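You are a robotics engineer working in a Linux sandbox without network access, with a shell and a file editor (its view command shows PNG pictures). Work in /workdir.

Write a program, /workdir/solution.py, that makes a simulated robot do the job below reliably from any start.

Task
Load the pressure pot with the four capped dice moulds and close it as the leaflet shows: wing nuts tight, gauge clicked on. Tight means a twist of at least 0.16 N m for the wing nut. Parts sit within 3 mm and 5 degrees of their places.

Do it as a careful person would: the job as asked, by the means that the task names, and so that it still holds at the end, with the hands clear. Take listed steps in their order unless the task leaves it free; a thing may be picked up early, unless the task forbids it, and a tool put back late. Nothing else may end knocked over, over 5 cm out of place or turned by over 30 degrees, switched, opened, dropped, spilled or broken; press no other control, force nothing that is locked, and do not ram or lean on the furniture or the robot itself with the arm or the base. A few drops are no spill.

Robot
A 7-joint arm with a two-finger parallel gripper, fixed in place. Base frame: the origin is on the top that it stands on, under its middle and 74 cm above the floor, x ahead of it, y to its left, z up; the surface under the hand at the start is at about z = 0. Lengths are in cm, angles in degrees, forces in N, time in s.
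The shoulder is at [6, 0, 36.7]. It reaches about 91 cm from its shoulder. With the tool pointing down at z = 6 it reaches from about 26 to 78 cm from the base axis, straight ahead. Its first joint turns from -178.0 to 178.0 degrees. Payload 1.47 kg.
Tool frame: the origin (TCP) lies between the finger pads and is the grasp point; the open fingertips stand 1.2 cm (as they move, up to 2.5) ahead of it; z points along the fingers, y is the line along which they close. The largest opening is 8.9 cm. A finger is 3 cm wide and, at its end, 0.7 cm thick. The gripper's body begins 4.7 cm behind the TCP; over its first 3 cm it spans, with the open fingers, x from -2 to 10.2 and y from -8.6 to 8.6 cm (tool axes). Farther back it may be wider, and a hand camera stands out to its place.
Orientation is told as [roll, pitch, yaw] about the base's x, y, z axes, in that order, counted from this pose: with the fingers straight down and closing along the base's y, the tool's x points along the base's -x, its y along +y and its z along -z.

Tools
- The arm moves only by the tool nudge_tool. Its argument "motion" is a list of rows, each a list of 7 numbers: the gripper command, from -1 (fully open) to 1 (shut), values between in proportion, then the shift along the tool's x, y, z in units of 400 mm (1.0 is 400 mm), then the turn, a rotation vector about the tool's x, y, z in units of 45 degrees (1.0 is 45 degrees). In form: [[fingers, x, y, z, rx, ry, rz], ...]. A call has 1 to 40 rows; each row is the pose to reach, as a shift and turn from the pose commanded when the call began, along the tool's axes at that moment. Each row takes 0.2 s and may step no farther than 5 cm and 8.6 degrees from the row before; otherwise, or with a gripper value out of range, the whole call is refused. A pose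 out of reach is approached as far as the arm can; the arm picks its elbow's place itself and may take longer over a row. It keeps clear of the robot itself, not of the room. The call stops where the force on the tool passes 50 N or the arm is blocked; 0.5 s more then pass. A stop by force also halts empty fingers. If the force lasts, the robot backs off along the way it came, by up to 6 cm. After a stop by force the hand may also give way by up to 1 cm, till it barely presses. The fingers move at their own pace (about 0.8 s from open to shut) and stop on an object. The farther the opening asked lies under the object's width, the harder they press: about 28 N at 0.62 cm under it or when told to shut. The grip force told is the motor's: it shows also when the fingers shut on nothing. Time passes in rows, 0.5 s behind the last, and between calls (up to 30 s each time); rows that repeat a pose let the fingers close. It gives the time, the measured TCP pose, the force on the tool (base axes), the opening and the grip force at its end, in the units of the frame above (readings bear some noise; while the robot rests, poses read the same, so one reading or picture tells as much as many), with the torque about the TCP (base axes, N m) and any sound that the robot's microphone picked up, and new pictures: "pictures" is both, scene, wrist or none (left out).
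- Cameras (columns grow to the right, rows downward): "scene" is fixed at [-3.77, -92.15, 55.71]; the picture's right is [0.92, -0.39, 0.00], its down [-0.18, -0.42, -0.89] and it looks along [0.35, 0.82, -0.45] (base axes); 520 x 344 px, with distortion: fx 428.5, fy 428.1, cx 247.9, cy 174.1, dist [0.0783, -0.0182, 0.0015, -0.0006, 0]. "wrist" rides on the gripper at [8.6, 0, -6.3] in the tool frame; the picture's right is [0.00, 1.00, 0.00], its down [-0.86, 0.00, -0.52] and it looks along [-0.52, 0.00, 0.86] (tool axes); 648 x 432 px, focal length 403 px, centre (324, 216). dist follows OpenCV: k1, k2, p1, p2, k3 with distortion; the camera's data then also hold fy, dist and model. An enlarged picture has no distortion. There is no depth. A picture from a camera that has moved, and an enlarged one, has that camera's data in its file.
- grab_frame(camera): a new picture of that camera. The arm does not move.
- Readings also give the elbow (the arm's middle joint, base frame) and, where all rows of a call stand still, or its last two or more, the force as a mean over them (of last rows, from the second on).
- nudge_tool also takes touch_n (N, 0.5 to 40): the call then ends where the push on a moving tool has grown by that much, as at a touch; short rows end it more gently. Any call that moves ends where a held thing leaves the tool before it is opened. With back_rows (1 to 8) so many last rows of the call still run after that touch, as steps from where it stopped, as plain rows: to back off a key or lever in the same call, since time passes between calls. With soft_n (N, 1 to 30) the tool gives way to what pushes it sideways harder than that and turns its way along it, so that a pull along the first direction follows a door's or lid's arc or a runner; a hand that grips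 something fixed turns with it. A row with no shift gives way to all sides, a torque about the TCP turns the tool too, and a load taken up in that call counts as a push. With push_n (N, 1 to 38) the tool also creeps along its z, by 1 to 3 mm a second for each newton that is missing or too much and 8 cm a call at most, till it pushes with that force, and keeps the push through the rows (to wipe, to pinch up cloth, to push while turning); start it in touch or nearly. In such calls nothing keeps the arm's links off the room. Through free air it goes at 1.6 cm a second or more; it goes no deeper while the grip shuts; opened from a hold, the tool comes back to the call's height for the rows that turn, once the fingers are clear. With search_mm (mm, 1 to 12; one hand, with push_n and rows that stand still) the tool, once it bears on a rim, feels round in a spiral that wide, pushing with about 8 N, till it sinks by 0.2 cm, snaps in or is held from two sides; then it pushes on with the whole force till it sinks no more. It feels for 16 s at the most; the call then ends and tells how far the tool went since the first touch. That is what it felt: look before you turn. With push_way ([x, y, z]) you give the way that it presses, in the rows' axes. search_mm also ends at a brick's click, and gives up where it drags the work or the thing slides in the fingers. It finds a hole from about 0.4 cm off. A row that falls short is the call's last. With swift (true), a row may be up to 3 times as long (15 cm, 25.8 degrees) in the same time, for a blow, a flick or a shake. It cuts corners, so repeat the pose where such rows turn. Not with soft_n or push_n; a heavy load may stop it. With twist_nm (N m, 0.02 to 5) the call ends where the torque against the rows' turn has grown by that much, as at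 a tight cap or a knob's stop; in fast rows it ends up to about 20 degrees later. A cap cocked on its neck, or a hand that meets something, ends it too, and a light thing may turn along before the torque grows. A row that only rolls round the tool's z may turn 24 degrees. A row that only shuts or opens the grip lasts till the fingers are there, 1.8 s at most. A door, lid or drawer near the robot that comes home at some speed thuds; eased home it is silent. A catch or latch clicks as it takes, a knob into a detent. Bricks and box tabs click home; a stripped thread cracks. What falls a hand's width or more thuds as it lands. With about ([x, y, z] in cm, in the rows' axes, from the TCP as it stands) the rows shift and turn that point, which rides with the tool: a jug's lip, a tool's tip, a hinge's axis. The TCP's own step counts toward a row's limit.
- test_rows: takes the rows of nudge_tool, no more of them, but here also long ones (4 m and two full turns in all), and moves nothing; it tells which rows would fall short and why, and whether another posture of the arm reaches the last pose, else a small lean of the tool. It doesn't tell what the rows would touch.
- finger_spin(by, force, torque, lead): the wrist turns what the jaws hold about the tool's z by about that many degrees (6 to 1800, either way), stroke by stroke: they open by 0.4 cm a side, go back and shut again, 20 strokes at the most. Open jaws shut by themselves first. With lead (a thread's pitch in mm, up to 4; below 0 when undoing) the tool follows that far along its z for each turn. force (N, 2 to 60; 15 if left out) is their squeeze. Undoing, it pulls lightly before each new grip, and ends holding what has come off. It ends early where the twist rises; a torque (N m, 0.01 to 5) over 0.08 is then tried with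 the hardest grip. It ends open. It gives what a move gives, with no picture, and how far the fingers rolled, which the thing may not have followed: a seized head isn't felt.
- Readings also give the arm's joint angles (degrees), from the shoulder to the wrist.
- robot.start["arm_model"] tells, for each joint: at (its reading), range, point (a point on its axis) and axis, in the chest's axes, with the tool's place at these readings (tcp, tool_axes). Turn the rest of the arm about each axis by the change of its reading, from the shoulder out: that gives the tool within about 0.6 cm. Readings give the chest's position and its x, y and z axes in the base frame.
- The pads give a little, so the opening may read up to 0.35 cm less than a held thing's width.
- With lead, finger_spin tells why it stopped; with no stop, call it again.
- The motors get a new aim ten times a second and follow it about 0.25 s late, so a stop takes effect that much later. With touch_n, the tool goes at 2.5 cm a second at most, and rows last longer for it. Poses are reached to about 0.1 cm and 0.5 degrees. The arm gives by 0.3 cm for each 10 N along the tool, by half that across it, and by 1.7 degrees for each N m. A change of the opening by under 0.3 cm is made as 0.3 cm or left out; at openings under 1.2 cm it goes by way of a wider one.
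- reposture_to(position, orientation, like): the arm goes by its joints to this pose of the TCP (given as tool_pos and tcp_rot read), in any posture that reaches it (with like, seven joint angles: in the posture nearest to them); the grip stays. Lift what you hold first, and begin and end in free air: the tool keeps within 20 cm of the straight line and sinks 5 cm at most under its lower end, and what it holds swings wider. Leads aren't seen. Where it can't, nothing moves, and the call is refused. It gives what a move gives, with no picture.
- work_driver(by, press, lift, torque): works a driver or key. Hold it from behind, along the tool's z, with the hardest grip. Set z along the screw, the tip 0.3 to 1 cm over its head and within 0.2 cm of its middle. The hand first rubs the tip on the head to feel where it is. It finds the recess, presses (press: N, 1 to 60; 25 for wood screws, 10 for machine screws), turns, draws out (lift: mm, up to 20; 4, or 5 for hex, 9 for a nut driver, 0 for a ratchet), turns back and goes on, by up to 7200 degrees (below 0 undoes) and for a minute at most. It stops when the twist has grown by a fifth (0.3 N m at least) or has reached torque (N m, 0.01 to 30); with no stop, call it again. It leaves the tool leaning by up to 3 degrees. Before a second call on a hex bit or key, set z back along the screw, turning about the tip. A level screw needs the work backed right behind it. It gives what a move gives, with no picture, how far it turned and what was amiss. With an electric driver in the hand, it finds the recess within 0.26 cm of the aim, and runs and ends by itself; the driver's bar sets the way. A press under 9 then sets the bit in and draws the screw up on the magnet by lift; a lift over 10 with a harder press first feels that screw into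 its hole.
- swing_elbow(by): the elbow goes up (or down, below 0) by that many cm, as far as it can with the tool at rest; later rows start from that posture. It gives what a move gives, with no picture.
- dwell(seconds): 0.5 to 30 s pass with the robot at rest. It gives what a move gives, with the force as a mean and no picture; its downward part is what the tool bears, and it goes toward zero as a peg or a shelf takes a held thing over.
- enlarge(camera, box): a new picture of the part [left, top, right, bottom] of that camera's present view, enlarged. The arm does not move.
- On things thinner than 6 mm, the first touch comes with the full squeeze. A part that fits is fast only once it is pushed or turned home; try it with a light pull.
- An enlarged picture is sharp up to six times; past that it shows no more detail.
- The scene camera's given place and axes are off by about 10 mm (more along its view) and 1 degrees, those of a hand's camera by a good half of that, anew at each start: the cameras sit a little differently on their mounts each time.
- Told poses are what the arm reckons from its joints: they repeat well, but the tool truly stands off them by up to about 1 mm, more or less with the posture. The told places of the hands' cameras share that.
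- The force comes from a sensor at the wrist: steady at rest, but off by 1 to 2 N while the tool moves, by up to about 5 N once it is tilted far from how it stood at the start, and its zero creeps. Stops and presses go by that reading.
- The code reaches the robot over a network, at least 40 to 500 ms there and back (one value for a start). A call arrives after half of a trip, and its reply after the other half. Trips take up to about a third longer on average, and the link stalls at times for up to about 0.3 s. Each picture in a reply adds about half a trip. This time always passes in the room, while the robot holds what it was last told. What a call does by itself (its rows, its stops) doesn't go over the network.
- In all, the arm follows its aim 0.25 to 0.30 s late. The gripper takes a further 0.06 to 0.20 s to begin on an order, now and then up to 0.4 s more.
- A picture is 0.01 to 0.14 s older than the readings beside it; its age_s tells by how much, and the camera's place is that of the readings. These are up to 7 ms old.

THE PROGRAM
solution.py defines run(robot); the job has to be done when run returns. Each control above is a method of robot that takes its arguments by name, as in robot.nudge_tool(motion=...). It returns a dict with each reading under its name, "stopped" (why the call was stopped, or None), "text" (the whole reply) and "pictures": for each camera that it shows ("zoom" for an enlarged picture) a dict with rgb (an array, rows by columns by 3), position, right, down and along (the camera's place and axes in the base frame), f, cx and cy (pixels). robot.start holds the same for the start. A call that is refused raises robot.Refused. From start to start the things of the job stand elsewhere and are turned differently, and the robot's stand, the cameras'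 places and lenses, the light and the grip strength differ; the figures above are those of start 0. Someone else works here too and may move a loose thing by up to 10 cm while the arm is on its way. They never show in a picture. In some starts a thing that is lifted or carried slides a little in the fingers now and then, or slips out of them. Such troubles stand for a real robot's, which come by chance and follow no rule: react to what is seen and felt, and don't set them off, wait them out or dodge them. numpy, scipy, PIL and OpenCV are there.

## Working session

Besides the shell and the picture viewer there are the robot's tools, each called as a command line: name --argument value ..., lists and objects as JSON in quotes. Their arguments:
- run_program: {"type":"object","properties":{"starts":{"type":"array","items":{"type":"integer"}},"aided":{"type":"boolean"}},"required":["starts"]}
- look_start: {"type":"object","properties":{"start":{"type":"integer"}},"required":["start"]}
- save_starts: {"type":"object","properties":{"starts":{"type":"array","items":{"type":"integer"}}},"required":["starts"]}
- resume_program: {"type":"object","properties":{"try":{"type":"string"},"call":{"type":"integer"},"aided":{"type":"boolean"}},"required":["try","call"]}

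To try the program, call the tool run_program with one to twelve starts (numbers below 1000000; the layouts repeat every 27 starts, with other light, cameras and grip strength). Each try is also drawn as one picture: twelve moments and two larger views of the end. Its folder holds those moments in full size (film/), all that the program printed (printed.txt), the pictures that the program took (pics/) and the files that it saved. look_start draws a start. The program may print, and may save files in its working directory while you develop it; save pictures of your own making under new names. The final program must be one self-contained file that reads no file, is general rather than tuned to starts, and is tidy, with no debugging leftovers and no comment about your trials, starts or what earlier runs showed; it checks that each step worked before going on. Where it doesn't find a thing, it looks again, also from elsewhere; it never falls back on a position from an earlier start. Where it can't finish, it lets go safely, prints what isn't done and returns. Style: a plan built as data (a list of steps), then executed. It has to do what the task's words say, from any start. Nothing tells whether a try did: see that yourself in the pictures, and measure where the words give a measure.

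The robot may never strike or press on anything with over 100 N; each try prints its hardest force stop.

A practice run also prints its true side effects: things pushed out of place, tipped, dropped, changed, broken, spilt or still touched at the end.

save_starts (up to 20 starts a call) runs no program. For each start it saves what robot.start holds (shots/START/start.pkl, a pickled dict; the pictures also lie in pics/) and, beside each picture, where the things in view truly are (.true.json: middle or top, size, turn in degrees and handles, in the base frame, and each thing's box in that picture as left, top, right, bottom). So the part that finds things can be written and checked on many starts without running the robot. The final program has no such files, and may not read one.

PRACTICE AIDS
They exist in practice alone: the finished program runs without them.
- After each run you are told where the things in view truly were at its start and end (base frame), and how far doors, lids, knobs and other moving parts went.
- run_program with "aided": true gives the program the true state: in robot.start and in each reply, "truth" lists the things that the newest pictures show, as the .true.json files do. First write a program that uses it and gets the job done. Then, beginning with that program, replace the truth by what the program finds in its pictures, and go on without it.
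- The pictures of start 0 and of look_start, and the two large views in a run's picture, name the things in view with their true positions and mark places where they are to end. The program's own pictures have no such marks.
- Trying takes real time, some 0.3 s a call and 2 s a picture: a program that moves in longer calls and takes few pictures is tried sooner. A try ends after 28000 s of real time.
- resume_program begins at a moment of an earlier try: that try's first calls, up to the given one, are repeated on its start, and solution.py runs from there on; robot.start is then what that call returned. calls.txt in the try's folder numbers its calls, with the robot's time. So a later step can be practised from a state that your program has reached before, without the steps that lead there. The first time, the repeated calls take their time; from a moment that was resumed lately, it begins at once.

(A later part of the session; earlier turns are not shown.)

```bash
cd /workdir && cat src/a_head.py src/e_arm.py
```

```text
"""Loads the pressure pot with its four capped dice moulds and closes it as the leaflet shows.

Lengths are in cm and angles in degrees; a pose is a 4 x 4 matrix in the base frame.
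Things are found by fitting the edges of their shapes to pictures from the wrist camera.
"""
import copy
import heapq
import itertools
from collections import Counter, deque
from contextlib import suppress
from dataclasses import dataclass, field, replace
from functools import cached_property, lru_cache

import cv2
import numpy as np
from numpy.lib.stride_tricks import sliding_window_view
from scipy.spatial import ConvexHull
from scipy.spatial.transform import Rotation

X, Y, Z = np.eye(3)


class Trouble(Exception):
    """A step did not work out."""


class Slip(Trouble):
    """The held thing has left the fingers; it was last where the load says."""

    def __init__(self, load):
        super().__init__("it has slipped out of the fingers")
        self.load = load


# ---------------------------------------------------------------- poses

def shift(x=0.0, y=0.0, z=0.0):
    pose = np.eye(4)
    pose[:3, 3] = x, y, z
    return pose


def turn(axis, angle):
    pose = np.eye(4)
    pose[:3, :3] = cv2.Rodrigues(np.radians(angle) * np.asarray(axis, float))[0]
    return pose


def placed(pose, position):
    pose = pose.copy()
    pose[:3, 3] = position
    return pose


def inverse(pose):
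    return np.linalg.inv(pose)


def apply(pose, points):
    return np.asarray(points, float) @ pose[:3, :3].T + pose[:3, 3]


def unit(vector):
    return vector / np.maximum(np.linalg.norm(vector, axis=-1, keepdims=True), 1e-9)


def wrap(angle, period=360.0):
    return (angle + period / 2) % period - period / 2


def bearing(vector):
    return float(np.degrees(np.arctan2(vector[1], vector[0])))


def angle_between(a, b):
    return float(np.degrees(np.arccos(np.clip(unit(a) @ unit(b), -1, 1))))


def tilt_of(pose):
    return angle_between(pose[:3, 2], Z)


def turn_vector(pose):
    return Rotation.from_matrix(pose[:3, :3]).as_rotvec(degrees=True)


def righting(axis, toward=Z):
    """The shortest turn that brings one direction to another."""
    about = np.cross(axis, toward)
    return turn(unit(about) if np.linalg.norm(about) > 1e-6 else X, angle_between(axis, toward))


def upright(pose):
    return placed(righting(pose[:3, 2]) @ pose, pose[:3, 3])


def apart(a, b):
    """The level distance between two poses."""
    return float(np.linalg.norm(a[:2, 3] - b[:2, 3]))


DOWN = turn(Y, 180)


# ---------------------------------------------------------------- moving the arm

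CAMERA = np.array([8.61, 0.0, -6.3])
HAND_BULK = np.array([(9.3, 0, -7.8, 1), (0, 0, -10, 1), (0, 2.5, -6, 1), (0, -2.5, -6, 1)])
LOOSE_TOP = 5.5
COLUMN = Thing(Shape("arm's column", [Tube(6.0, 10, 44, at=(6, 0))]), np.eye(4))


def strain(joints):
    """A cost for postures near the joints' ends, with the elbow low or far back, or with the wrist or shoulder in line."""
    room = np.minimum(joints - LIMITS[:, 0], LIMITS[:, 1] - joints) * (1, 1, 1, 3, 1, 1, 0.7)
    cost = (12 / (room + 2)).sum(1) + np.maximum(55 - forward(joints)[1][:, 0, 2], 0) / 25
    for bend, twist in ((5, 4), (1, 2)):
        cost += 0.6 * np.exp(-(joints[:, bend] / 12) ** 2) * np.sin(np.radians(joints[:, twist])) ** 4
    return cost + (np.abs(joints[:, 2]) > 115) + np.maximum(-25 - joints[:, 1], 0) / 25


def link_clearance(joints, things):
    """For each row of joint angles, the least distance from the arm's links to the things and to its shoulder."""
    poses, balls, radii = forward(joints)
    hand = np.concatenate([balls[:, 5:], (HAND_BULK @ poses.transpose(0, 2, 1))[..., :3]], 1)
    housing = SHOULDER + 6 * turns(Z, joints[:, 0])[:, None, :, 1]
    own = [(COLUMN.gap(balls[:, 4:]) - radii[4:]).min(1) + 1, np.linalg.norm(hand - housing, axis=2).min(1) - 13]
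    return np.min([(thing.gap(balls) - radii).min(1) for thing in things] + own, axis=0)


def chains(poses, things):
    """Ways to pass through poses that lie close together without changing posture: costs and joint angles."""
    costs = ways = None
    for pose in poses:
        joints = postures(pose)
        if len(joints):
            joints = joints[link_clearance(joints, things) > 0.3]
        if not len(joints):
            return np.zeros(0), np.zeros((0, len(poses), 7))
        if ways is None:
            costs, ways = strain(joints), joints[:, None]
        else:
            jump = np.abs(joints[:, None] - ways[:, -1]).max(2)
            through = costs + (jump / 30) ** 2
            best = through.argmin(1)
            costs = strain(joints) + through.min(1)
            ways = np.concatenate([ways[best], joints[:, None]], 1)
    order = costs.argsort()
    order = order[np.abs(np.diff(ways[order], axis=1)).max(axis=(1, 2), initial=0) < 50]
    return costs[order] / len(poses), ways[order]


def passage(starts, ends):
    """Costs for going straight from some joint angles to others with a load: the joints' travel and the tool's swing."""
    joints = np.linspace(starts[:, None], ends[None], 7)
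    leans = np.degrees(np.arccos(-forward(joints.reshape(-1, 7))[0][:, 2, 2].clip(-1, 1))).reshape(joints.shape[:3])
    return np.abs(starts[:, None] - ends).max(2) / 150 + (leans.max(0) - leans[[0, -1]].max(0)) / 20


class Router:
    """Finds a way through joint space that keeps clear of the things, and keeps a held thing low and as it stands."""

    def __init__(self, arm, goal, things):
        self.held, self.body, self.random, self.things = arm.held, arm.body(), arm.random, things
        self.ends = np.array([arm.joints, goal])
        self.poses = forward(self.ends)[0]
        self.room = np.array([self._room(pose) for pose in self.poses])
        self.link_room = min(1.0, link_clearance(self.ends, things).min()) - 0.3

    def _room(self, pose):
        points = apply(pose, self.body)
        return clearance(points, self.things + [COLUMN]), points[:, 2].min() - LOOSE_TOP

    def _is_clear(self, pose):
        """Whether the hand has room in a pose: the more, the farther it is from the ends of the way."""
        travel = np.linalg.norm(self.poses[:, :3, 3] - pose[:3, 3], axis=1)
        return (self._room(pose) >= (self.room + 0.2 * travel[:, None] - 0.3).min(0).clip(None, 2.5)).all()

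    def _burden(self, poses):
        """How high and how tilted the held thing gets in these poses."""
        return np.array([poses[:, 2, 3].max(), max(tilt_of(pose @ self.held.pose) for pose in poses)])

    def _leg_cost(self, start, end):
        joints = np.linspace(start, end, 2 + int(np.abs(end - start).max() / 4))
        poses = forward(joints)[0]
        if link_clearance(joints, self.things).min() < self.link_room or not all(map(self._is_clear, self.random.permutation(poses))):
            return np.inf
        cost = np.linalg.norm(np.diff(poses[:, :3, 3], axis=0), axis=1).sum() / 100
        return cost + ((self._burden(poses) - self._burden(self.poses)).clip(0) / (20, 15)).sum() if self.held else cost

    def _station(self, joints, share, height, reach):
        """Joint angles near the given ones, but lifted, at a distance from the shoulder and with a held thing righted."""
        pose, between = forward(joints)[0][0], self.poses[0] + share * (self.poses[1] - self.poses[0])
        out = pose[:2, 3] - SHOULDER[:2]
        position = *SHOULDER[:2] + unit(out) * (reach or np.linalg.norm(out)), max(height, between[2, 3])
        if self.held:
            pose = righting((pose @ self.held.pose)[:3, 2], (between @ self.held.pose)[:3, 2]) @ pose
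        near = postures(placed(pose, position))
        return near[np.argsort(np.linalg.norm(near - joints, axis=1) + 10 * strain(near))[:1]] if len(near) else near

    def _stations(self):
        """Joint angles to go by: some near the straight way, and some at random."""
        (start, goal), stations = self.ends, []
        for share, height, reach in itertools.product(np.linspace(0, 1, 5), (17, 22, 28, 36), (None, 33, 45)):
            stations.append(self._station(start + share * (goal - start), share, height, reach))
        for spread in np.linspace(12, 45, 100):
            share, height, reach = self.random.uniform((0, 15, 25), (1, 30, 50))
            joints = start + share * (goal - start) + self.random.normal((0, -8, 0, -8, 0, 0, 0), spread)
            stations += [joints.clip(LIMITS[:, 0] + 1, LIMITS[:, 1] - 1), self._station(joints, share, height, reach)]
        stations = np.unique(np.vstack(stations), axis=0)
        stations = stations[link_clearance(stations, self.things) > self.link_room]
        return stations[list(map(self._is_clear, forward(stations)[0]))]

    def way(self):
        """The stations of the way, the goal last; or None."""
        if self._leg_cost(*self.ends) < (0.5 if self.held else np.inf):
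            return self.ends[1:]
        stations = np.vstack([self.ends, self._stations()])
        spans = np.abs(stations[:, None] - stations).max(2) / 100 + 0.05
        home = spans[1] + [self._leg_cost(station, self.ends[1]) for station in stations]
        hope = (1.5 * spans + home)[:, 2:].min(1, initial=np.inf)
        heap, reached, patience = [(0.0, 0.0, True, [0])], set(), 3000
        while heap:
            bound, cost, tried, way = heapq.heappop(heap)
            if way[-1] in reached or bound == np.inf or not tried and patience < 0:
                continue
            if not tried:
                extra, patience = self._leg_cost(*stations[way[-2:]]), patience - 1
                heapq.heappush(heap, (bound + extra, cost + extra, True, way))
                if cost + extra + home[way[-1]] < 6:
                    patience = min(patience, 400)
            elif way[-1] == 1:
                return stations[way[1:]]
            else:
                reached.add(way[-1])
                heapq.heappush(heap, (cost + home[way[-1]], 0.0, True, way + [1]))
                for index, span in enumerate(spans[way[-1], 2:], 2):
                    heapq.heappush(heap, (cost + span + hope[index], cost + span, False, way + [index]))
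        return None


class Arm:
    """The robot's controls, in terms of poses."""

    def __init__(self, robot):
        self.robot = robot
        self.mount = np.eye(4)
        self.held = self.width = None
        self.asked = FULL_OPEN
        self.random = np.random.default_rng(0)
        self.rest()
        self.free = self.pose[:3, 3]
        self.offsets = deque(maxlen=20)
        self.frame = self.view()
        self.camera = inverse(self.pose) @ self.frame.told

    def _read(self, reply):
        self.reply = reply
        attitude = Rotation.from_euler("xyz", reply["tcp_rot"], degrees=True).as_matrix()
        self.pose = shift(*reply["tool_pos"])
        self.pose[:3, :3] = attitude @ DOWN[:3, :3]
        self.joints = np.array(reply["joint angles"], float)
        self.opening = reply["gripper_width"]
        self.force = np.array(reply.get("mean force") or reply["contact_force"], float)
        if self.held and (self.opening < self.width - 0.3 or "left the tool" in (reply["stopped"] or "")):
            load, self.held = self.load, None
            raise Slip(load)
        return reply

    @property
    def load(self):
        """The held thing in the base frame."""
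        return Thing(self.held.shape, self.pose @ self.held.pose)

    def rest(self, seconds=0.5):
        return self._read(self.robot.dwell(seconds=seconds))

    def rows(self, goal, step=4.0, swing=8.0):
        change = inverse(self.pose) @ goal
        offset, angles = change[:3, 3], turn_vector(change)
        count = int(np.clip(np.ceil(max(np.linalg.norm(offset) / step, np.linalg.norm(angles) / swing)), 1, 36))
        return [self.row(offset * k / count, angles * k / count) for k in range(1, count + 1)]

    def row(self, offset=(0, 0, 0), angles=(0, 0, 0)):
        fingers = np.clip(1 - 2 * self.asked / FULL_OPEN, -1, 1)
        return [float(value) for value in (fingers, *np.divide(offset, 40), *np.divide(angles, 45))]

    def run(self, rows, **options):
        return self._read(self.robot.nudge_tool(motion=rows, pictures="none", **options))

    def move(self, goal, step=4.0, **options):
        rows = self.rows(goal, step)
        return self.run(rows, **options)

    def settle(self, goal, tries=3):
        """Moves to a pose close by and takes up what the arm falls short."""
        for _ in range(tries):
            change = inverse(self.pose) @ goal
            if np.linalg.norm(change[:3, 3]) < 0.065 and np.linalg.norm(turn_vector(change)) < 0.3:
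                break
            self.move(goal, 1.5)

    def lean(self, depth=0.0):
        """Goes down a little and gives the force at rest there."""
        self.run([self.row(-depth * self.pose[2, :3])] * 4)
        return self.force

    def withdraw(self):
        """Goes straight back to where the tool last was in free air."""
        if np.linalg.norm(self.free - self.pose[:3, 3]) > 0.5:
            self.move(placed(self.pose, self.free), 2.0, touch_n=15)

    def roll(self, angle, step, sink=0.0, **options):
        """Turns the tool about its own axis; gives the angle that it went."""
        before, shares = self.pose, np.linspace(0, 1, int(np.ceil(angle / step)) + 1)[1:]
        self.run([self.row(share * sink * Z, share * angle * Z) for share in shares], **options)
        return wrap(bearing((inverse(before) @ self.pose)[:3, 0]) - 90) + 90

    def twist(self):
        """The torque that resists a turn about the tool's axis."""
        return -float(self.pose[:3, 2] @ self.reply["torque"])

    def can_move(self, *goals):
        return not self.robot.test_rows(motion=[self.rows(goal, 400, 720)[0] for goal in goals]).get("would fall short")

    def fingers(self, opening):
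        self.asked = float(np.clip(opening, 0, FULL_OPEN))
        return self.run([self.row()] * 3)

    def _view(self, picture):
        """A view whose place agrees with the readings of the tool, which differ a little from the camera's."""
        view = View(picture, hand_at(self.pose, self.opening), self.mount)
        self.offsets.append(view.told[:3, 3] - apply(self.pose, CAMERA))
        view.told[:3, 3] -= np.mean(self.offsets, axis=0)
        return view

    def view(self):
        return self._view(self.robot.grab_frame(camera="wrist")["pictures"]["wrist"])

    def close_up(self, points, margin=0.8):
        """A view enlarged round some points."""
        view = self.frame
        view.told = self.pose @ self.camera
        pixels = view.project(points)
        low, high = pixels.min(0), pixels.max(0)
        size = (high - low + 2 * margin * view.scale(np.mean(points, 0))) / view.size
        size = np.clip(size.max(), 1 / 5, 1) * view.size
        if size[0] > 0.85 * view.size[0]:
            return self.view()
        corner = ((low + high - size) / 2).clip(0, view.size - size)
        reply = self.robot.enlarge(camera="wrist", box=[int(value) for value in (*corner, *corner + size)])
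        return self._view(reply["pictures"]["zoom"])

    def body(self):
        """Points on the hand and on what it holds, in the tool frame."""
        points = hand_at(self.pose, max(self.opening, self.asked)).shape.skin[::3]
        return np.vstack([points, apply(self.held.pose, self.held.shape.skin)]) if self.held else points

    def _stride(self, start, end):
        """Goes straight through joint space, in halves if need be and by rows close to the robot; says whether it got there."""
        span = np.abs(end - start).max()
        if span < (35 if self.held else 70):
            pose = forward(end)[0][0]
            angles = Rotation.from_matrix(pose[:3, :3] @ DOWN[:3, :3].T).as_euler("xyz", degrees=True)
            try:
                reply = self.robot.reposture_to(position=pose[:3, 3].tolist(), orientation=angles.tolist(), like=end.tolist())
                return not self._read(reply)["stopped"]
            except self.robot.Refused:
                log("   from", self.joints.round(), self.pose[:3, 3], "to", end.round(), pose[:3, 3])  # DEV
                if span < 8:
                    return self.can_move(pose) and not self.move(pose, 2.0, touch_n=10)["stopped"]
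        return self._stride(start, (start + end) / 2) and self._stride((start + end) / 2, end)

    def travel(self, goal, things):
        """Goes to these joint angles through free air; says whether it got there."""
        way = Router(self, goal, things).way()
        try:
            arrived = way is not None and all(self._stride(*leg) for leg in zip([self.joints, *way], way))
        finally:
            self.free = self.pose[:3, 3]
        log("  travel", arrived, way is not None and len(way), self.joints.round().astype(int).tolist(), self.pose[:3, 3].round().astype(int).tolist()) if self.held or not arrived else 0  # DEV
        self.rest()
        return arrived

    def go(self, poses, things, then=None):
        """Travels to the first pose, in a posture from which it can go on straight through the others.

        Where the chains of a later way with a load are given, the posture is to suit one of them too.
        """
        costs, ways = chains(poses, things)
        if not len(ways):
            return False
        costs += passage(self.joints[None], ways[:, 0])[0] if self.held else np.abs(ways[:, 0] - self.joints).max(1) / 150
        if then and len(then[0]):
            costs += (passage(ways[:, 0], then[1][:60:3, 0]) + then[0][:60:3]).min(1)
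        for _ in range(4):
            joints = ways[costs.argmin(), 0]
            if self.travel(joints, things) and (len(poses) == 1 or self.can_move(*poses[1:])):
                return True
            costs[np.abs(ways[:, 0] - joints).max(1) < 20] += 2
        return False

    def aim(self, point, distance, heading, lean):
        """The tool's pose in which the camera looks at a point, along a heading and leaning from straight down."""
        camera = self.camera @ self.mount
        attitude = turn(Z, heading) @ turn(Y, angle_between(camera[:3, 2], Z) - lean) @ DOWN
        return placed(attitude, point - attitude[:3, :3] @ (camera[:3, 3] + distance * camera[:3, 2]))
```

```bash
cd /workdir && cat src/b_shapes.py src/c_kin.py
```

```text
# ---------------------------------------------------------------- shapes

SKIN = 0.03


@dataclass
class Tube:
    """An upright cylinder, hollow if it has a bore."""
    radius: float
    low: float
    high: float
    bore: float = 0.0
    at: tuple = (0.0, 0.0)

    def gap(self, points):
        r = np.sqrt((points[..., 0] - self.at[0]) ** 2 + (points[..., 1] - self.at[1]) ** 2)
        side = np.maximum(r - self.radius, self.bore - r) if self.bore else r - self.radius
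        end = np.maximum(points[..., 2] - self.high, self.low - points[..., 2])
        return np.where((side > 0) & (end > 0), np.sqrt(side * side + end * end), np.maximum(side, end))

    def hides(self, points, rays):
        start, way = points[:, :2] - self.at, rays[:, :2]
        a, b = np.maximum((way * way).sum(1), 1e-9), (start * way).sum(1)

        def span(radius):
            root = np.sqrt(np.maximum(b * b - a * ((start * start).sum(1) - radius ** 2), 0))
            return (-b - root) / a, (-b + root) / a

        rise = np.where(np.abs(rays[:, 2]) < 1e-9, 1e-9, rays[:, 2])
        ends = (self.low + SKIN - points[:, 2]) / rise, (self.high - SKIN - points[:, 2]) / rise
        enter, leave = span(self.radius - SKIN)
        enter = np.maximum(np.maximum(enter, np.minimum(*ends)), 0)
        leave = np.minimum(np.minimum(leave, np.maximum(*ends)), 1)
        hit = enter < leave
        if self.bore:
            first, last = span(self.bore + SKIN)
            hit &= (enter < first) | (leave > last)
        return hit

    def skin(self):
        angles = np.linspace(0, 2 * np.pi, max(16, int(5 * self.radius)), endpoint=False)
        return np.array([(self.at[0] + self.radius * np.cos(a), self.at[1] + self.radius * np.sin(a), z)
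                         for a in angles for z in (self.low, self.high)])


class Hull:
    """The convex body round some corners."""

    def __init__(self, corners):
        self.corners = np.array(corners, float)
        self.planes = np.unique(ConvexHull(self.corners).equations.round(6), axis=0)

    def gap(self, points):
        return (self.planes[:, :3] @ points.reshape(-1, 3).T + self.planes[:, 3:]).max(0).reshape(points.shape[:-1])

    def hides(self, points, rays):
        height = points @ self.planes[:, :3].T + self.planes[:, 3] + SKIN
        rate = rays @ self.planes[:, :3].T
        at = -height / np.where(np.abs(rate) < 1e-9, 1e-9, rate)
        return np.where(rate < 0, at, 0).max(1).clip(0) < np.where(rate >= 0, at, 1).min(1).clip(None, 1)

    def skin(self):
        return self.corners


def box(xs, ys, zs):
    return Hull(list(itertools.product(xs, ys, zs)))


ANY, DARK, BRIGHT, RED, PURPLE, BLUE, YELLOW = np.array(
    [(0, 0, 0), (-1, -1, -1), (1, 1, 1), (1, -1, 0), (1, -2, 1), (-1, -1, 1), (1, 1, -2)], float)


def stroke(a, b, tint=ANY, pitch=0.14):
    """A straight edge, as rows of a point, the direction there and the tint that shows on its left."""
    a, b = np.array(a, float), np.array(b, float)
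    count = max(2, int(np.linalg.norm(b - a) / pitch))
    return np.c_[a + np.outer((np.arange(count) + 0.5) / count, b - a), np.tile([*unit(b - a), *tint], (count, 1))]


def outline(corners, tint=ANY, pitch=0.14, closed=True):
    return np.vstack([stroke(a, b, tint, pitch) for a, b in zip(corners, corners[1:] + corners[:1] * closed)])


def circle(radius, z, tint=ANY, at=(0, 0)):
    a = np.linspace(0, 2 * np.pi, int(np.clip(42 * radius ** 0.6, 24, 130)), endpoint=False)
    return np.c_[at[0] + radius * np.cos(a), at[1] + radius * np.sin(a), np.full(len(a), z),
                 -np.sin(a), np.cos(a), np.tile([0, *tint], (len(a), 1))]


@dataclass
class Wall:
    """The side of a cylinder, whose two edges lie where the eye's rays graze it."""
    radius: float
    low: float
    high: float
    tint: tuple = (0, 0, 0)
    at: tuple = (0.0, 0.0)

    def edges(self, eye):
        to_eye = eye[:2] - self.at
        if np.linalg.norm(to_eye) < 1.5 * self.radius:
            return []
        swing, strokes = np.arccos(self.radius / np.linalg.norm(to_eye)), []
        for side in (-1, 1):
            a = np.arctan2(to_eye[1], to_eye[0]) + side * swing
            x, y = self.at[0] + self.radius * np.cos(a), self.at[1] + self.radius * np.sin(a)
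            strokes.append(stroke(*[(x, y, self.low), (x, y, self.high)][::side], self.tint))
        return strokes


@dataclass(eq=False)
class Shape:
    """A kind of thing, with its origin in the middle of its foot: its bodies and the edges that show.

    It looks the same again after a turn by its period about its axis. When at rest, one of its rests points down.
    """
    name: str
    solids: list
    rims: list = field(default_factory=list)
    walls: list = field(default_factory=list)
    period: float = 0.0
    rests: tuple = (-Z, Z)

    def __post_init__(self):
        self.skin = np.vstack([solid.skin() for solid in self.solids])
        self.height = self.skin[:, 2].max()
        self.middle = np.array([0, 0, self.height / 2])
        self.radius = np.linalg.norm(self.skin - self.middle, axis=1).max()

    def edges(self, eye):
        """The points of the edges that an eye at this place sees, their directions and their tints."""
        edges = np.vstack(self.rims + [edge for wall in self.walls for edge in wall.edges(eye)])
        rays = eye - edges[:, :3]
        seen = ~self.hides(edges[:, :3], rays) & (np.abs((unit(rays) * edges[:, 3:6]).sum(1)) < 0.93)
        return np.split(edges[seen], 3, axis=1)

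    def hides(self, points, rays):
        return np.any([solid.hides(points, rays) for solid in self.solids], axis=0)

    def gap(self, points):
        return np.min([solid.gap(points) for solid in self.solids], axis=0)


@dataclass(eq=False)
class Thing:
    """A shape in a pose; the doubt is how much farther out its surface may truly be."""
    shape: Shape
    pose: np.ndarray
    doubt: float = 0.0
    score: float = 0.0
    _bounds = (None,)

    @property
    def middle(self):
        return apply(self.pose, self.shape.middle)

    @property
    def skin(self):
        return apply(self.pose, self.shape.skin)

    @property
    def underside(self):
        """The direction of the resting side that is nearest to facing down."""
        return min((self.pose[:3, :3] @ rest for rest in self.shape.rests), key=lambda rest: rest[2])

    @property
    def bounds(self):
        """The lowest and the highest corner of a box round it."""
        if self._bounds[0] is not self.pose:
            self._bounds = self.pose, self.skin.min(0) - self.doubt, self.skin.max(0) + self.doubt
        return self._bounds[1:]

    def gap(self, points):
        return self.shape.gap((points - self.pose[:3, 3]) @ self.pose[:3, :3]) - self.doubt

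    def hides(self, points, eye):
        back = inverse(self.pose)
        points = apply(back, points)
        return self.shape.hides(points, apply(back, eye) - points)


def diagonals(radius):
    return [(radius * np.cos(a), radius * np.sin(a)) for a in np.radians([45, 135, 225, 315])]


STUDS = diagonals(9.0)
RINGS = diagonals(4.4)
POT_FLOOR, POT_FLANGE, POT_GASKET, STUD_TOP, POT_BORE = 0.9, 7.7, 7.82, 9.9, 7.4
CARRIER_FLOOR, RING_TOP = 0.4, 1.2
CAP_PLUG = 0.6
COVER_TOP, BLOCK_TOP, BLOCK_HALF = 0.6, 3.6, 1.35
COVER_LEVEL = POT_GASKET + COVER_TOP
HUB_RADIUS, HUB_TOP = 0.84, 1.1
WING = [(0.8, 0.33), (1.82, 0.87), (2.02, 1.97), (1.88, 2.2), (1.27, 2.2), (0.78, 1.12)]
LABEL = [(-3.5, -6.65, COVER_TOP), (3.5, -6.65, COVER_TOP), (3.5, -4.55, COVER_TOP), (-3.5, -4.55, COVER_TOP)]
RESIN = [(x, y, 2.38) for x, y in ((0.87, 0), (0, 0.87), (-0.87, 0), (0, -0.87))]

POT = Shape(
    "pot",
    [Tube(7.65, 0, POT_GASKET - 0.1, POT_BORE), Tube(7.65, 0, POT_FLOOR), Tube(10.3, 7.0, POT_FLANGE, POT_BORE)]
    + [Tube(0.4, POT_FLANGE, STUD_TOP, at=at) for at in STUDS],
    [circle(10.27, POT_FLANGE), circle(8.1, POT_FLANGE, DARK), circle(7.6, POT_FLANGE, BRIGHT)]
    + [circle(0.3, STUD_TOP, at=at) for at in STUDS],
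    [Wall(0.43, POT_FLANGE + 0.3, STUD_TOP - 0.2, at=at) for at in STUDS], period=90)
CARRIER = Shape(
    "carrier",
    [Tube(7.15, 0, CARRIER_FLOOR), Tube(0.5, 0, 4.8), Tube(0.9, 4.8, 6.4)]
    + [Tube(2.36, 0, RING_TOP, 2.15, at) for at in RINGS],
    [circle(7.15, CARRIER_FLOOR), circle(0.73, 6.4), circle(0.9, 4.8, DARK)]
    + [circle(radius, RING_TOP, at=at) for at in RINGS for radius in (2.15, 2.36)],
    [Wall(0.9, 4.8, 6.3, DARK), Wall(0.5, 0.6, 4.7)], period=90)
MOULD = Shape(
    "mould", [Tube(2.0, 0, 2.35), Tube(2.0, 0, 3.0, 1.45)],
    [circle(2.02, 2.97), circle(1.55, 3.0), circle(1.45, 2.9), circle(2.02, 0.15, RED), outline(RESIN, BLUE, 0.1)],
    [Wall(2.02, 0.2, 2.9, RED)], period=90)
CAP = Shape(
    "cap", [Tube(2.0, CAP_PLUG, 1.65), Tube(1.86, 1, 1.8), Tube(1.38, 0, 1)],
    [circle(1.86, 1.8), circle(2.02, 1.66), circle(2.02, CAP_PLUG), circle(1.38, 0.05)],
    [Wall(2.02, CAP_PLUG, 1.65, PURPLE)])
COVER = Shape(
    "cover",
    [Tube(10.3, 0, COVER_TOP), box((-BLOCK_HALF, BLOCK_HALF), (-BLOCK_HALF, BLOCK_HALF), (0, BLOCK_TOP)),
     box((-3.6, 3.6), (-0.5, 0.5), (1.15, 2.15)), Tube(0.45, 0, 4.9)],
    [circle(10.3, COVER_TOP), circle(0.45, 4.8), outline(LABEL, YELLOW, 0.3),
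     outline([(x, y, BLOCK_TOP) for x, y in diagonals(BLOCK_HALF * 2 ** 0.5)], pitch=0.2)]
    + [circle(0.42, COVER_TOP, at=at) for at in STUDS],
    [Wall(0.45, BLOCK_TOP + 0.1, 4.8)], period=360)
NUT = Shape(
    "wing nut",
    [Tube(HUB_RADIUS, 0, HUB_TOP, 0.42)]
    + [Hull([(side * x, y, z) for x, z in WING for y in (-0.19, 0.19)]) for side in (-1, 1)],
    [circle(HUB_RADIUS, 0.03), circle(HUB_RADIUS, HUB_TOP - 0.03), circle(0.52, 0.0), circle(0.52, HUB_TOP)]
    + [outline([(side * x, y, z) for x, z in WING], closed=False) for side in (-1, 1) for y in (-0.19, 0.19)],
    [Wall(HUB_RADIUS, 0.05, HUB_TOP - 0.05)], period=180,
    rests=(-Z, Z, *((x, side * y, z) for side in (-1, 1) for x, y, z in ((-0.31, 0.95, 0), (0.31, 0.95, 0), (0, 0.857, 0.515)))))
GAUGE = Shape(
    "gauge", [Tube(2.2, 1.9, 3.8), Tube(1.2, 0, 2.0)],
    [circle(1.99, 3.8, BRIGHT), circle(2.2, 3.65), circle(2.2, 1.9), circle(1.2, 0.05)],
    [Wall(2.2, 1.9, 3.65, DARK), Wall(1.2, 0.1, 1.3)], period=360)
NEEDLE = 225

STAND = Thing(Shape("robot's stand", [box((-13.5, 12.6), (-16.3, 20.5), (6.8, 10)), box((0, 13.8), (-13, 17), (6.4, 9.4)),
                                      Tube(11.5, 0, 7), Tube(6.4, 10, 11.2, at=(6, 0)), Tube(5.2, 10, 26, at=(6, 0)),
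                                      Tube(4.3, 10, 120, at=(-11, 13))]), np.eye(4))
TABLE = Thing(Shape("table", [box((-150, 150), (-150, 150), (-50, 0))]), np.eye(4))

FULL_OPEN = 8.88


def tip_reach(opening):
    """How far the fingertips stand ahead of the TCP: they swing on links as they close."""
    return float(np.sqrt(5.5 ** 2 - (opening / 2 - 0.89) ** 2) - 2.95)


@lru_cache(maxsize=None)
def hand_shape(opening):
    """The gripper in the tool frame, with points all over its surface as its skin."""
    half, tip = opening / 2, tip_reach(opening)
    knuckle = np.interp(opening, (0, 1.8, 4.4, 8.9), (5.3, 5.9, 7.0, 8.6))
    level = np.interp(opening, (0, 1.8, 4.4, 8.9), (-3.2, -3.4, -4.0, -6.2))
    blocks = []
    for side in (-1, 1):
        for width, section in (
                (1.5, [(half, tip - 3.85), (half, tip), (half + 0.7, tip - 3.85), (half + 0.7, tip)]),
                (1.0, [(half + 0.7, tip - 4), (half + 0.7, tip - 0.9), (half + 1.35, tip - 4), (half + 1.35, tip - 0.9)]),
                (1.45, [(min(half, 2.0), -4.6), (half + 0.4, tip - 3.6), (3.2, -4.6), (half + 1.7, tip - 3.9)]),
                (1.05, [(half + 1, tip - 4.6), (half + 1.3, tip - 3.4), (half + 2.6, tip - 6.3), (half + 3.6, tip - 5.3)]),
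                (0.65, [(4.6, level - 3), (half + 3.3, tip - 5.1), (5.4, level - 3), (knuckle, level)])):
            blocks.append(([(x, side * y, z) for x in (-width, width) for y, z in section], 0.45))
    blocks.append(([(x * w, y, z) for x in (-1, 1) for y in (-4.9, 4.9) for w, z in ((3.7, -15), (2.4, -4.5))], 1.0))
    blocks.append((list(itertools.product((-5.6, -3.0), (-1.7, 1.7), (-11.6, -7.9))), 1.0))
    blocks.append(([(x, y, z) for y in (-1.3, 1.3) for x, z in ((7.5, -7.3), (9.6, -6.0), (8.8, -9.4), (10.9, -8.1))], 0.9))
    blocks.append(([(x, y, z) for y in (-0.8, 0.8) for x, z in ((3, -11.7), (8.1, -8.2), (3, -13.1), (8.8, -9.3))], 0.9))
    skin = []
    for corners, pitch in blocks:
        cube = np.reshape(corners, (2, 2, 2, 3))
        counts = [2 + int(np.linalg.norm(np.diff(cube, axis=axis), axis=-1).max() / pitch) for axis in range(3)]
        weights = [np.linspace((1, 0), (0, 1), count) for count in counts]
        lattice = np.einsum("ia,jb,kc,abcd->ijkd", *weights, cube)
        inner = np.zeros(counts, bool)
        inner[1:-1, 1:-1, 1:-1] = True
        skin.append(lattice[~inner])
    shape = Shape("hand", [Hull(corners) for corners, _ in blocks[:11]])
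    shape.skin = np.vstack(skin)
    return shape


def hand_at(pose, opening):
    return Thing(hand_shape(round(float(np.clip(opening, 0, FULL_OPEN)), 1)), pose)


def gaps(points, things, slack=0.0, within=3.0):
    """For each of the things that lie near these points, their least distance less their slack."""
    columns, slack, found = points.T.copy(), np.broadcast_to(slack, len(points)), [within]
    for thing in things:
        low, high = thing.bounds
        near = np.flatnonzero(columns[2] < high[2] + within)
        for axis in (0, 1) * bool(len(near)):
            near = near[np.abs(columns[axis, near] - (low[axis] + high[axis]) / 2) < (high[axis] - low[axis]) / 2 + within]
        if len(near):
            found.append((thing.gap(points[near]) - slack[near]).min())
    return np.array(found)


def clearance(points, things):
    return float(gaps(points, things).min())

# ---------------------------------------------------------------- the arm's kinematics

SHOULDER = np.array([6.0, 0.0, 36.7])
UPPER_ARM = np.array([5.25, 0.0, 29.3])
FOREARM = np.array([7.75, 0.0, -34.25])
WRIST = np.array([7.6, 0.0, -24.68])
LIMITS = np.array([(-175, 175), (-116, 118), (-175, 175), (-3, 181), (-175, 175), (-95, 178), (-175, 175)], float)
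FLANGE = np.diag([1.0, -1.0, -1.0])


def turns(axis, angles):
    return Rotation.from_rotvec(np.outer(angles, axis), degrees=True).as_matrix()


def forward(joints):
    """The tool's poses for rows of joint angles, and balls (middles, radii) that cover the arm's links."""
    q = np.atleast_2d(joints).T
    upper = turns(Z, q[0]) @ turns(Y, q[1]) @ turns(Z, q[2])
    fore = upper @ turns(Y, q[3] - 180)
    hand = fore @ turns(Z, -q[4]) @ turns(Y, q[5])
    elbow = SHOULDER + upper @ UPPER_ARM
    wrist = elbow + fore @ FOREARM
    poses = np.tile(np.eye(4), (q.shape[1], 1, 1))
    poses[:, :3, :3] = hand @ turns(Z, -q[6]) @ FLANGE
    poses[:, :3, 3] = wrist + hand @ WRIST
    balls = [elbow] + [wrist + fore[:, :, 2] * up for up in (24, 16, 8, 0)]
    balls += [wrist + hand @ np.array([7.6, 0, z]) for z in (0, -7.5)]
    return poses, np.stack(balls, 1), np.array([7.0, 5.5, 6.0, 6.5, 6.0, 5.0, 4.5])


def postures(pose, step=3.0):
    """All the joint angles that give this pose of the tool, in steps of the last joint."""
    last = np.arange(-174, 174.1, step)
    hand = pose[:3, :3] @ FLANGE @ turns(Z, last)
    line = pose[:3, 3] - hand @ WRIST - SHOULDER
    upper_length, fore_length = np.linalg.norm(UPPER_ARM), np.linalg.norm(FOREARM)
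    cosine = ((line * line).sum(1) - upper_length ** 2 - fore_length ** 2) / (2 * upper_length * fore_length)
    near = np.abs(cosine) < 1
    if not near.any():
        return np.zeros((0, 7))
    last, hand, line = last[near], hand[near], unit(line[near])
    bend = np.degrees(np.arccos(cosine[near])) - bearing(FOREARM[::-2]) + bearing(UPPER_ARM[::-2])
    fold = turns(Y, bend)
    own = unit(UPPER_ARM + fold @ FOREARM)
    side, across = unit(np.cross(Z, line)), np.broadcast_to(Y, own.shape)
    flat = np.stack([line, side, np.cross(line, side)], -1) @ np.stack([own, across, np.cross(own, across)], 1)
    fore, hinge = (flat @ fold)[:, :, 2], hand[:, :, 1]
    c = (fore * line).sum(1) * (line * hinge).sum(1)
    a, b = (fore * hinge).sum(1) - c, (np.cross(line, fore) * hinge).sum(1)
    ratio = -c / np.maximum(np.hypot(a, b), 1e-9)
    found = []
    for branch in (1, -1):
        swivel = np.arctan2(b, a) + branch * np.arccos(ratio.clip(-1, 1))
        upper = Rotation.from_rotvec(line * swivel[:, None]).as_matrix() @ flat
        rest = (upper @ fold).transpose(0, 2, 1) @ hand
        fifth = np.degrees(np.arctan2(rest[:, 0, 1], rest[:, 1, 1]))
        sixth = np.degrees(np.arctan2(-rest[:, 2, 0], rest[:, 2, 2]))
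        for sign in (1, -1):
            first = np.degrees(np.arctan2(sign * upper[:, 1, 2], sign * upper[:, 0, 2]))
            second = sign * np.degrees(np.arccos(upper[:, 2, 2].clip(-1, 1)))
            third = np.degrees(np.arctan2(sign * upper[:, 2, 1], -sign * upper[:, 2, 0]))
            found.append(np.stack([first, second, third, bend + 180, fifth, sixth, last], 1)[np.abs(ratio) < 1])
    found = np.vstack(found)
    return found[((found > LIMITS[:, 0] + 1) & (found < LIMITS[:, 1] - 1)).all(1)]
```

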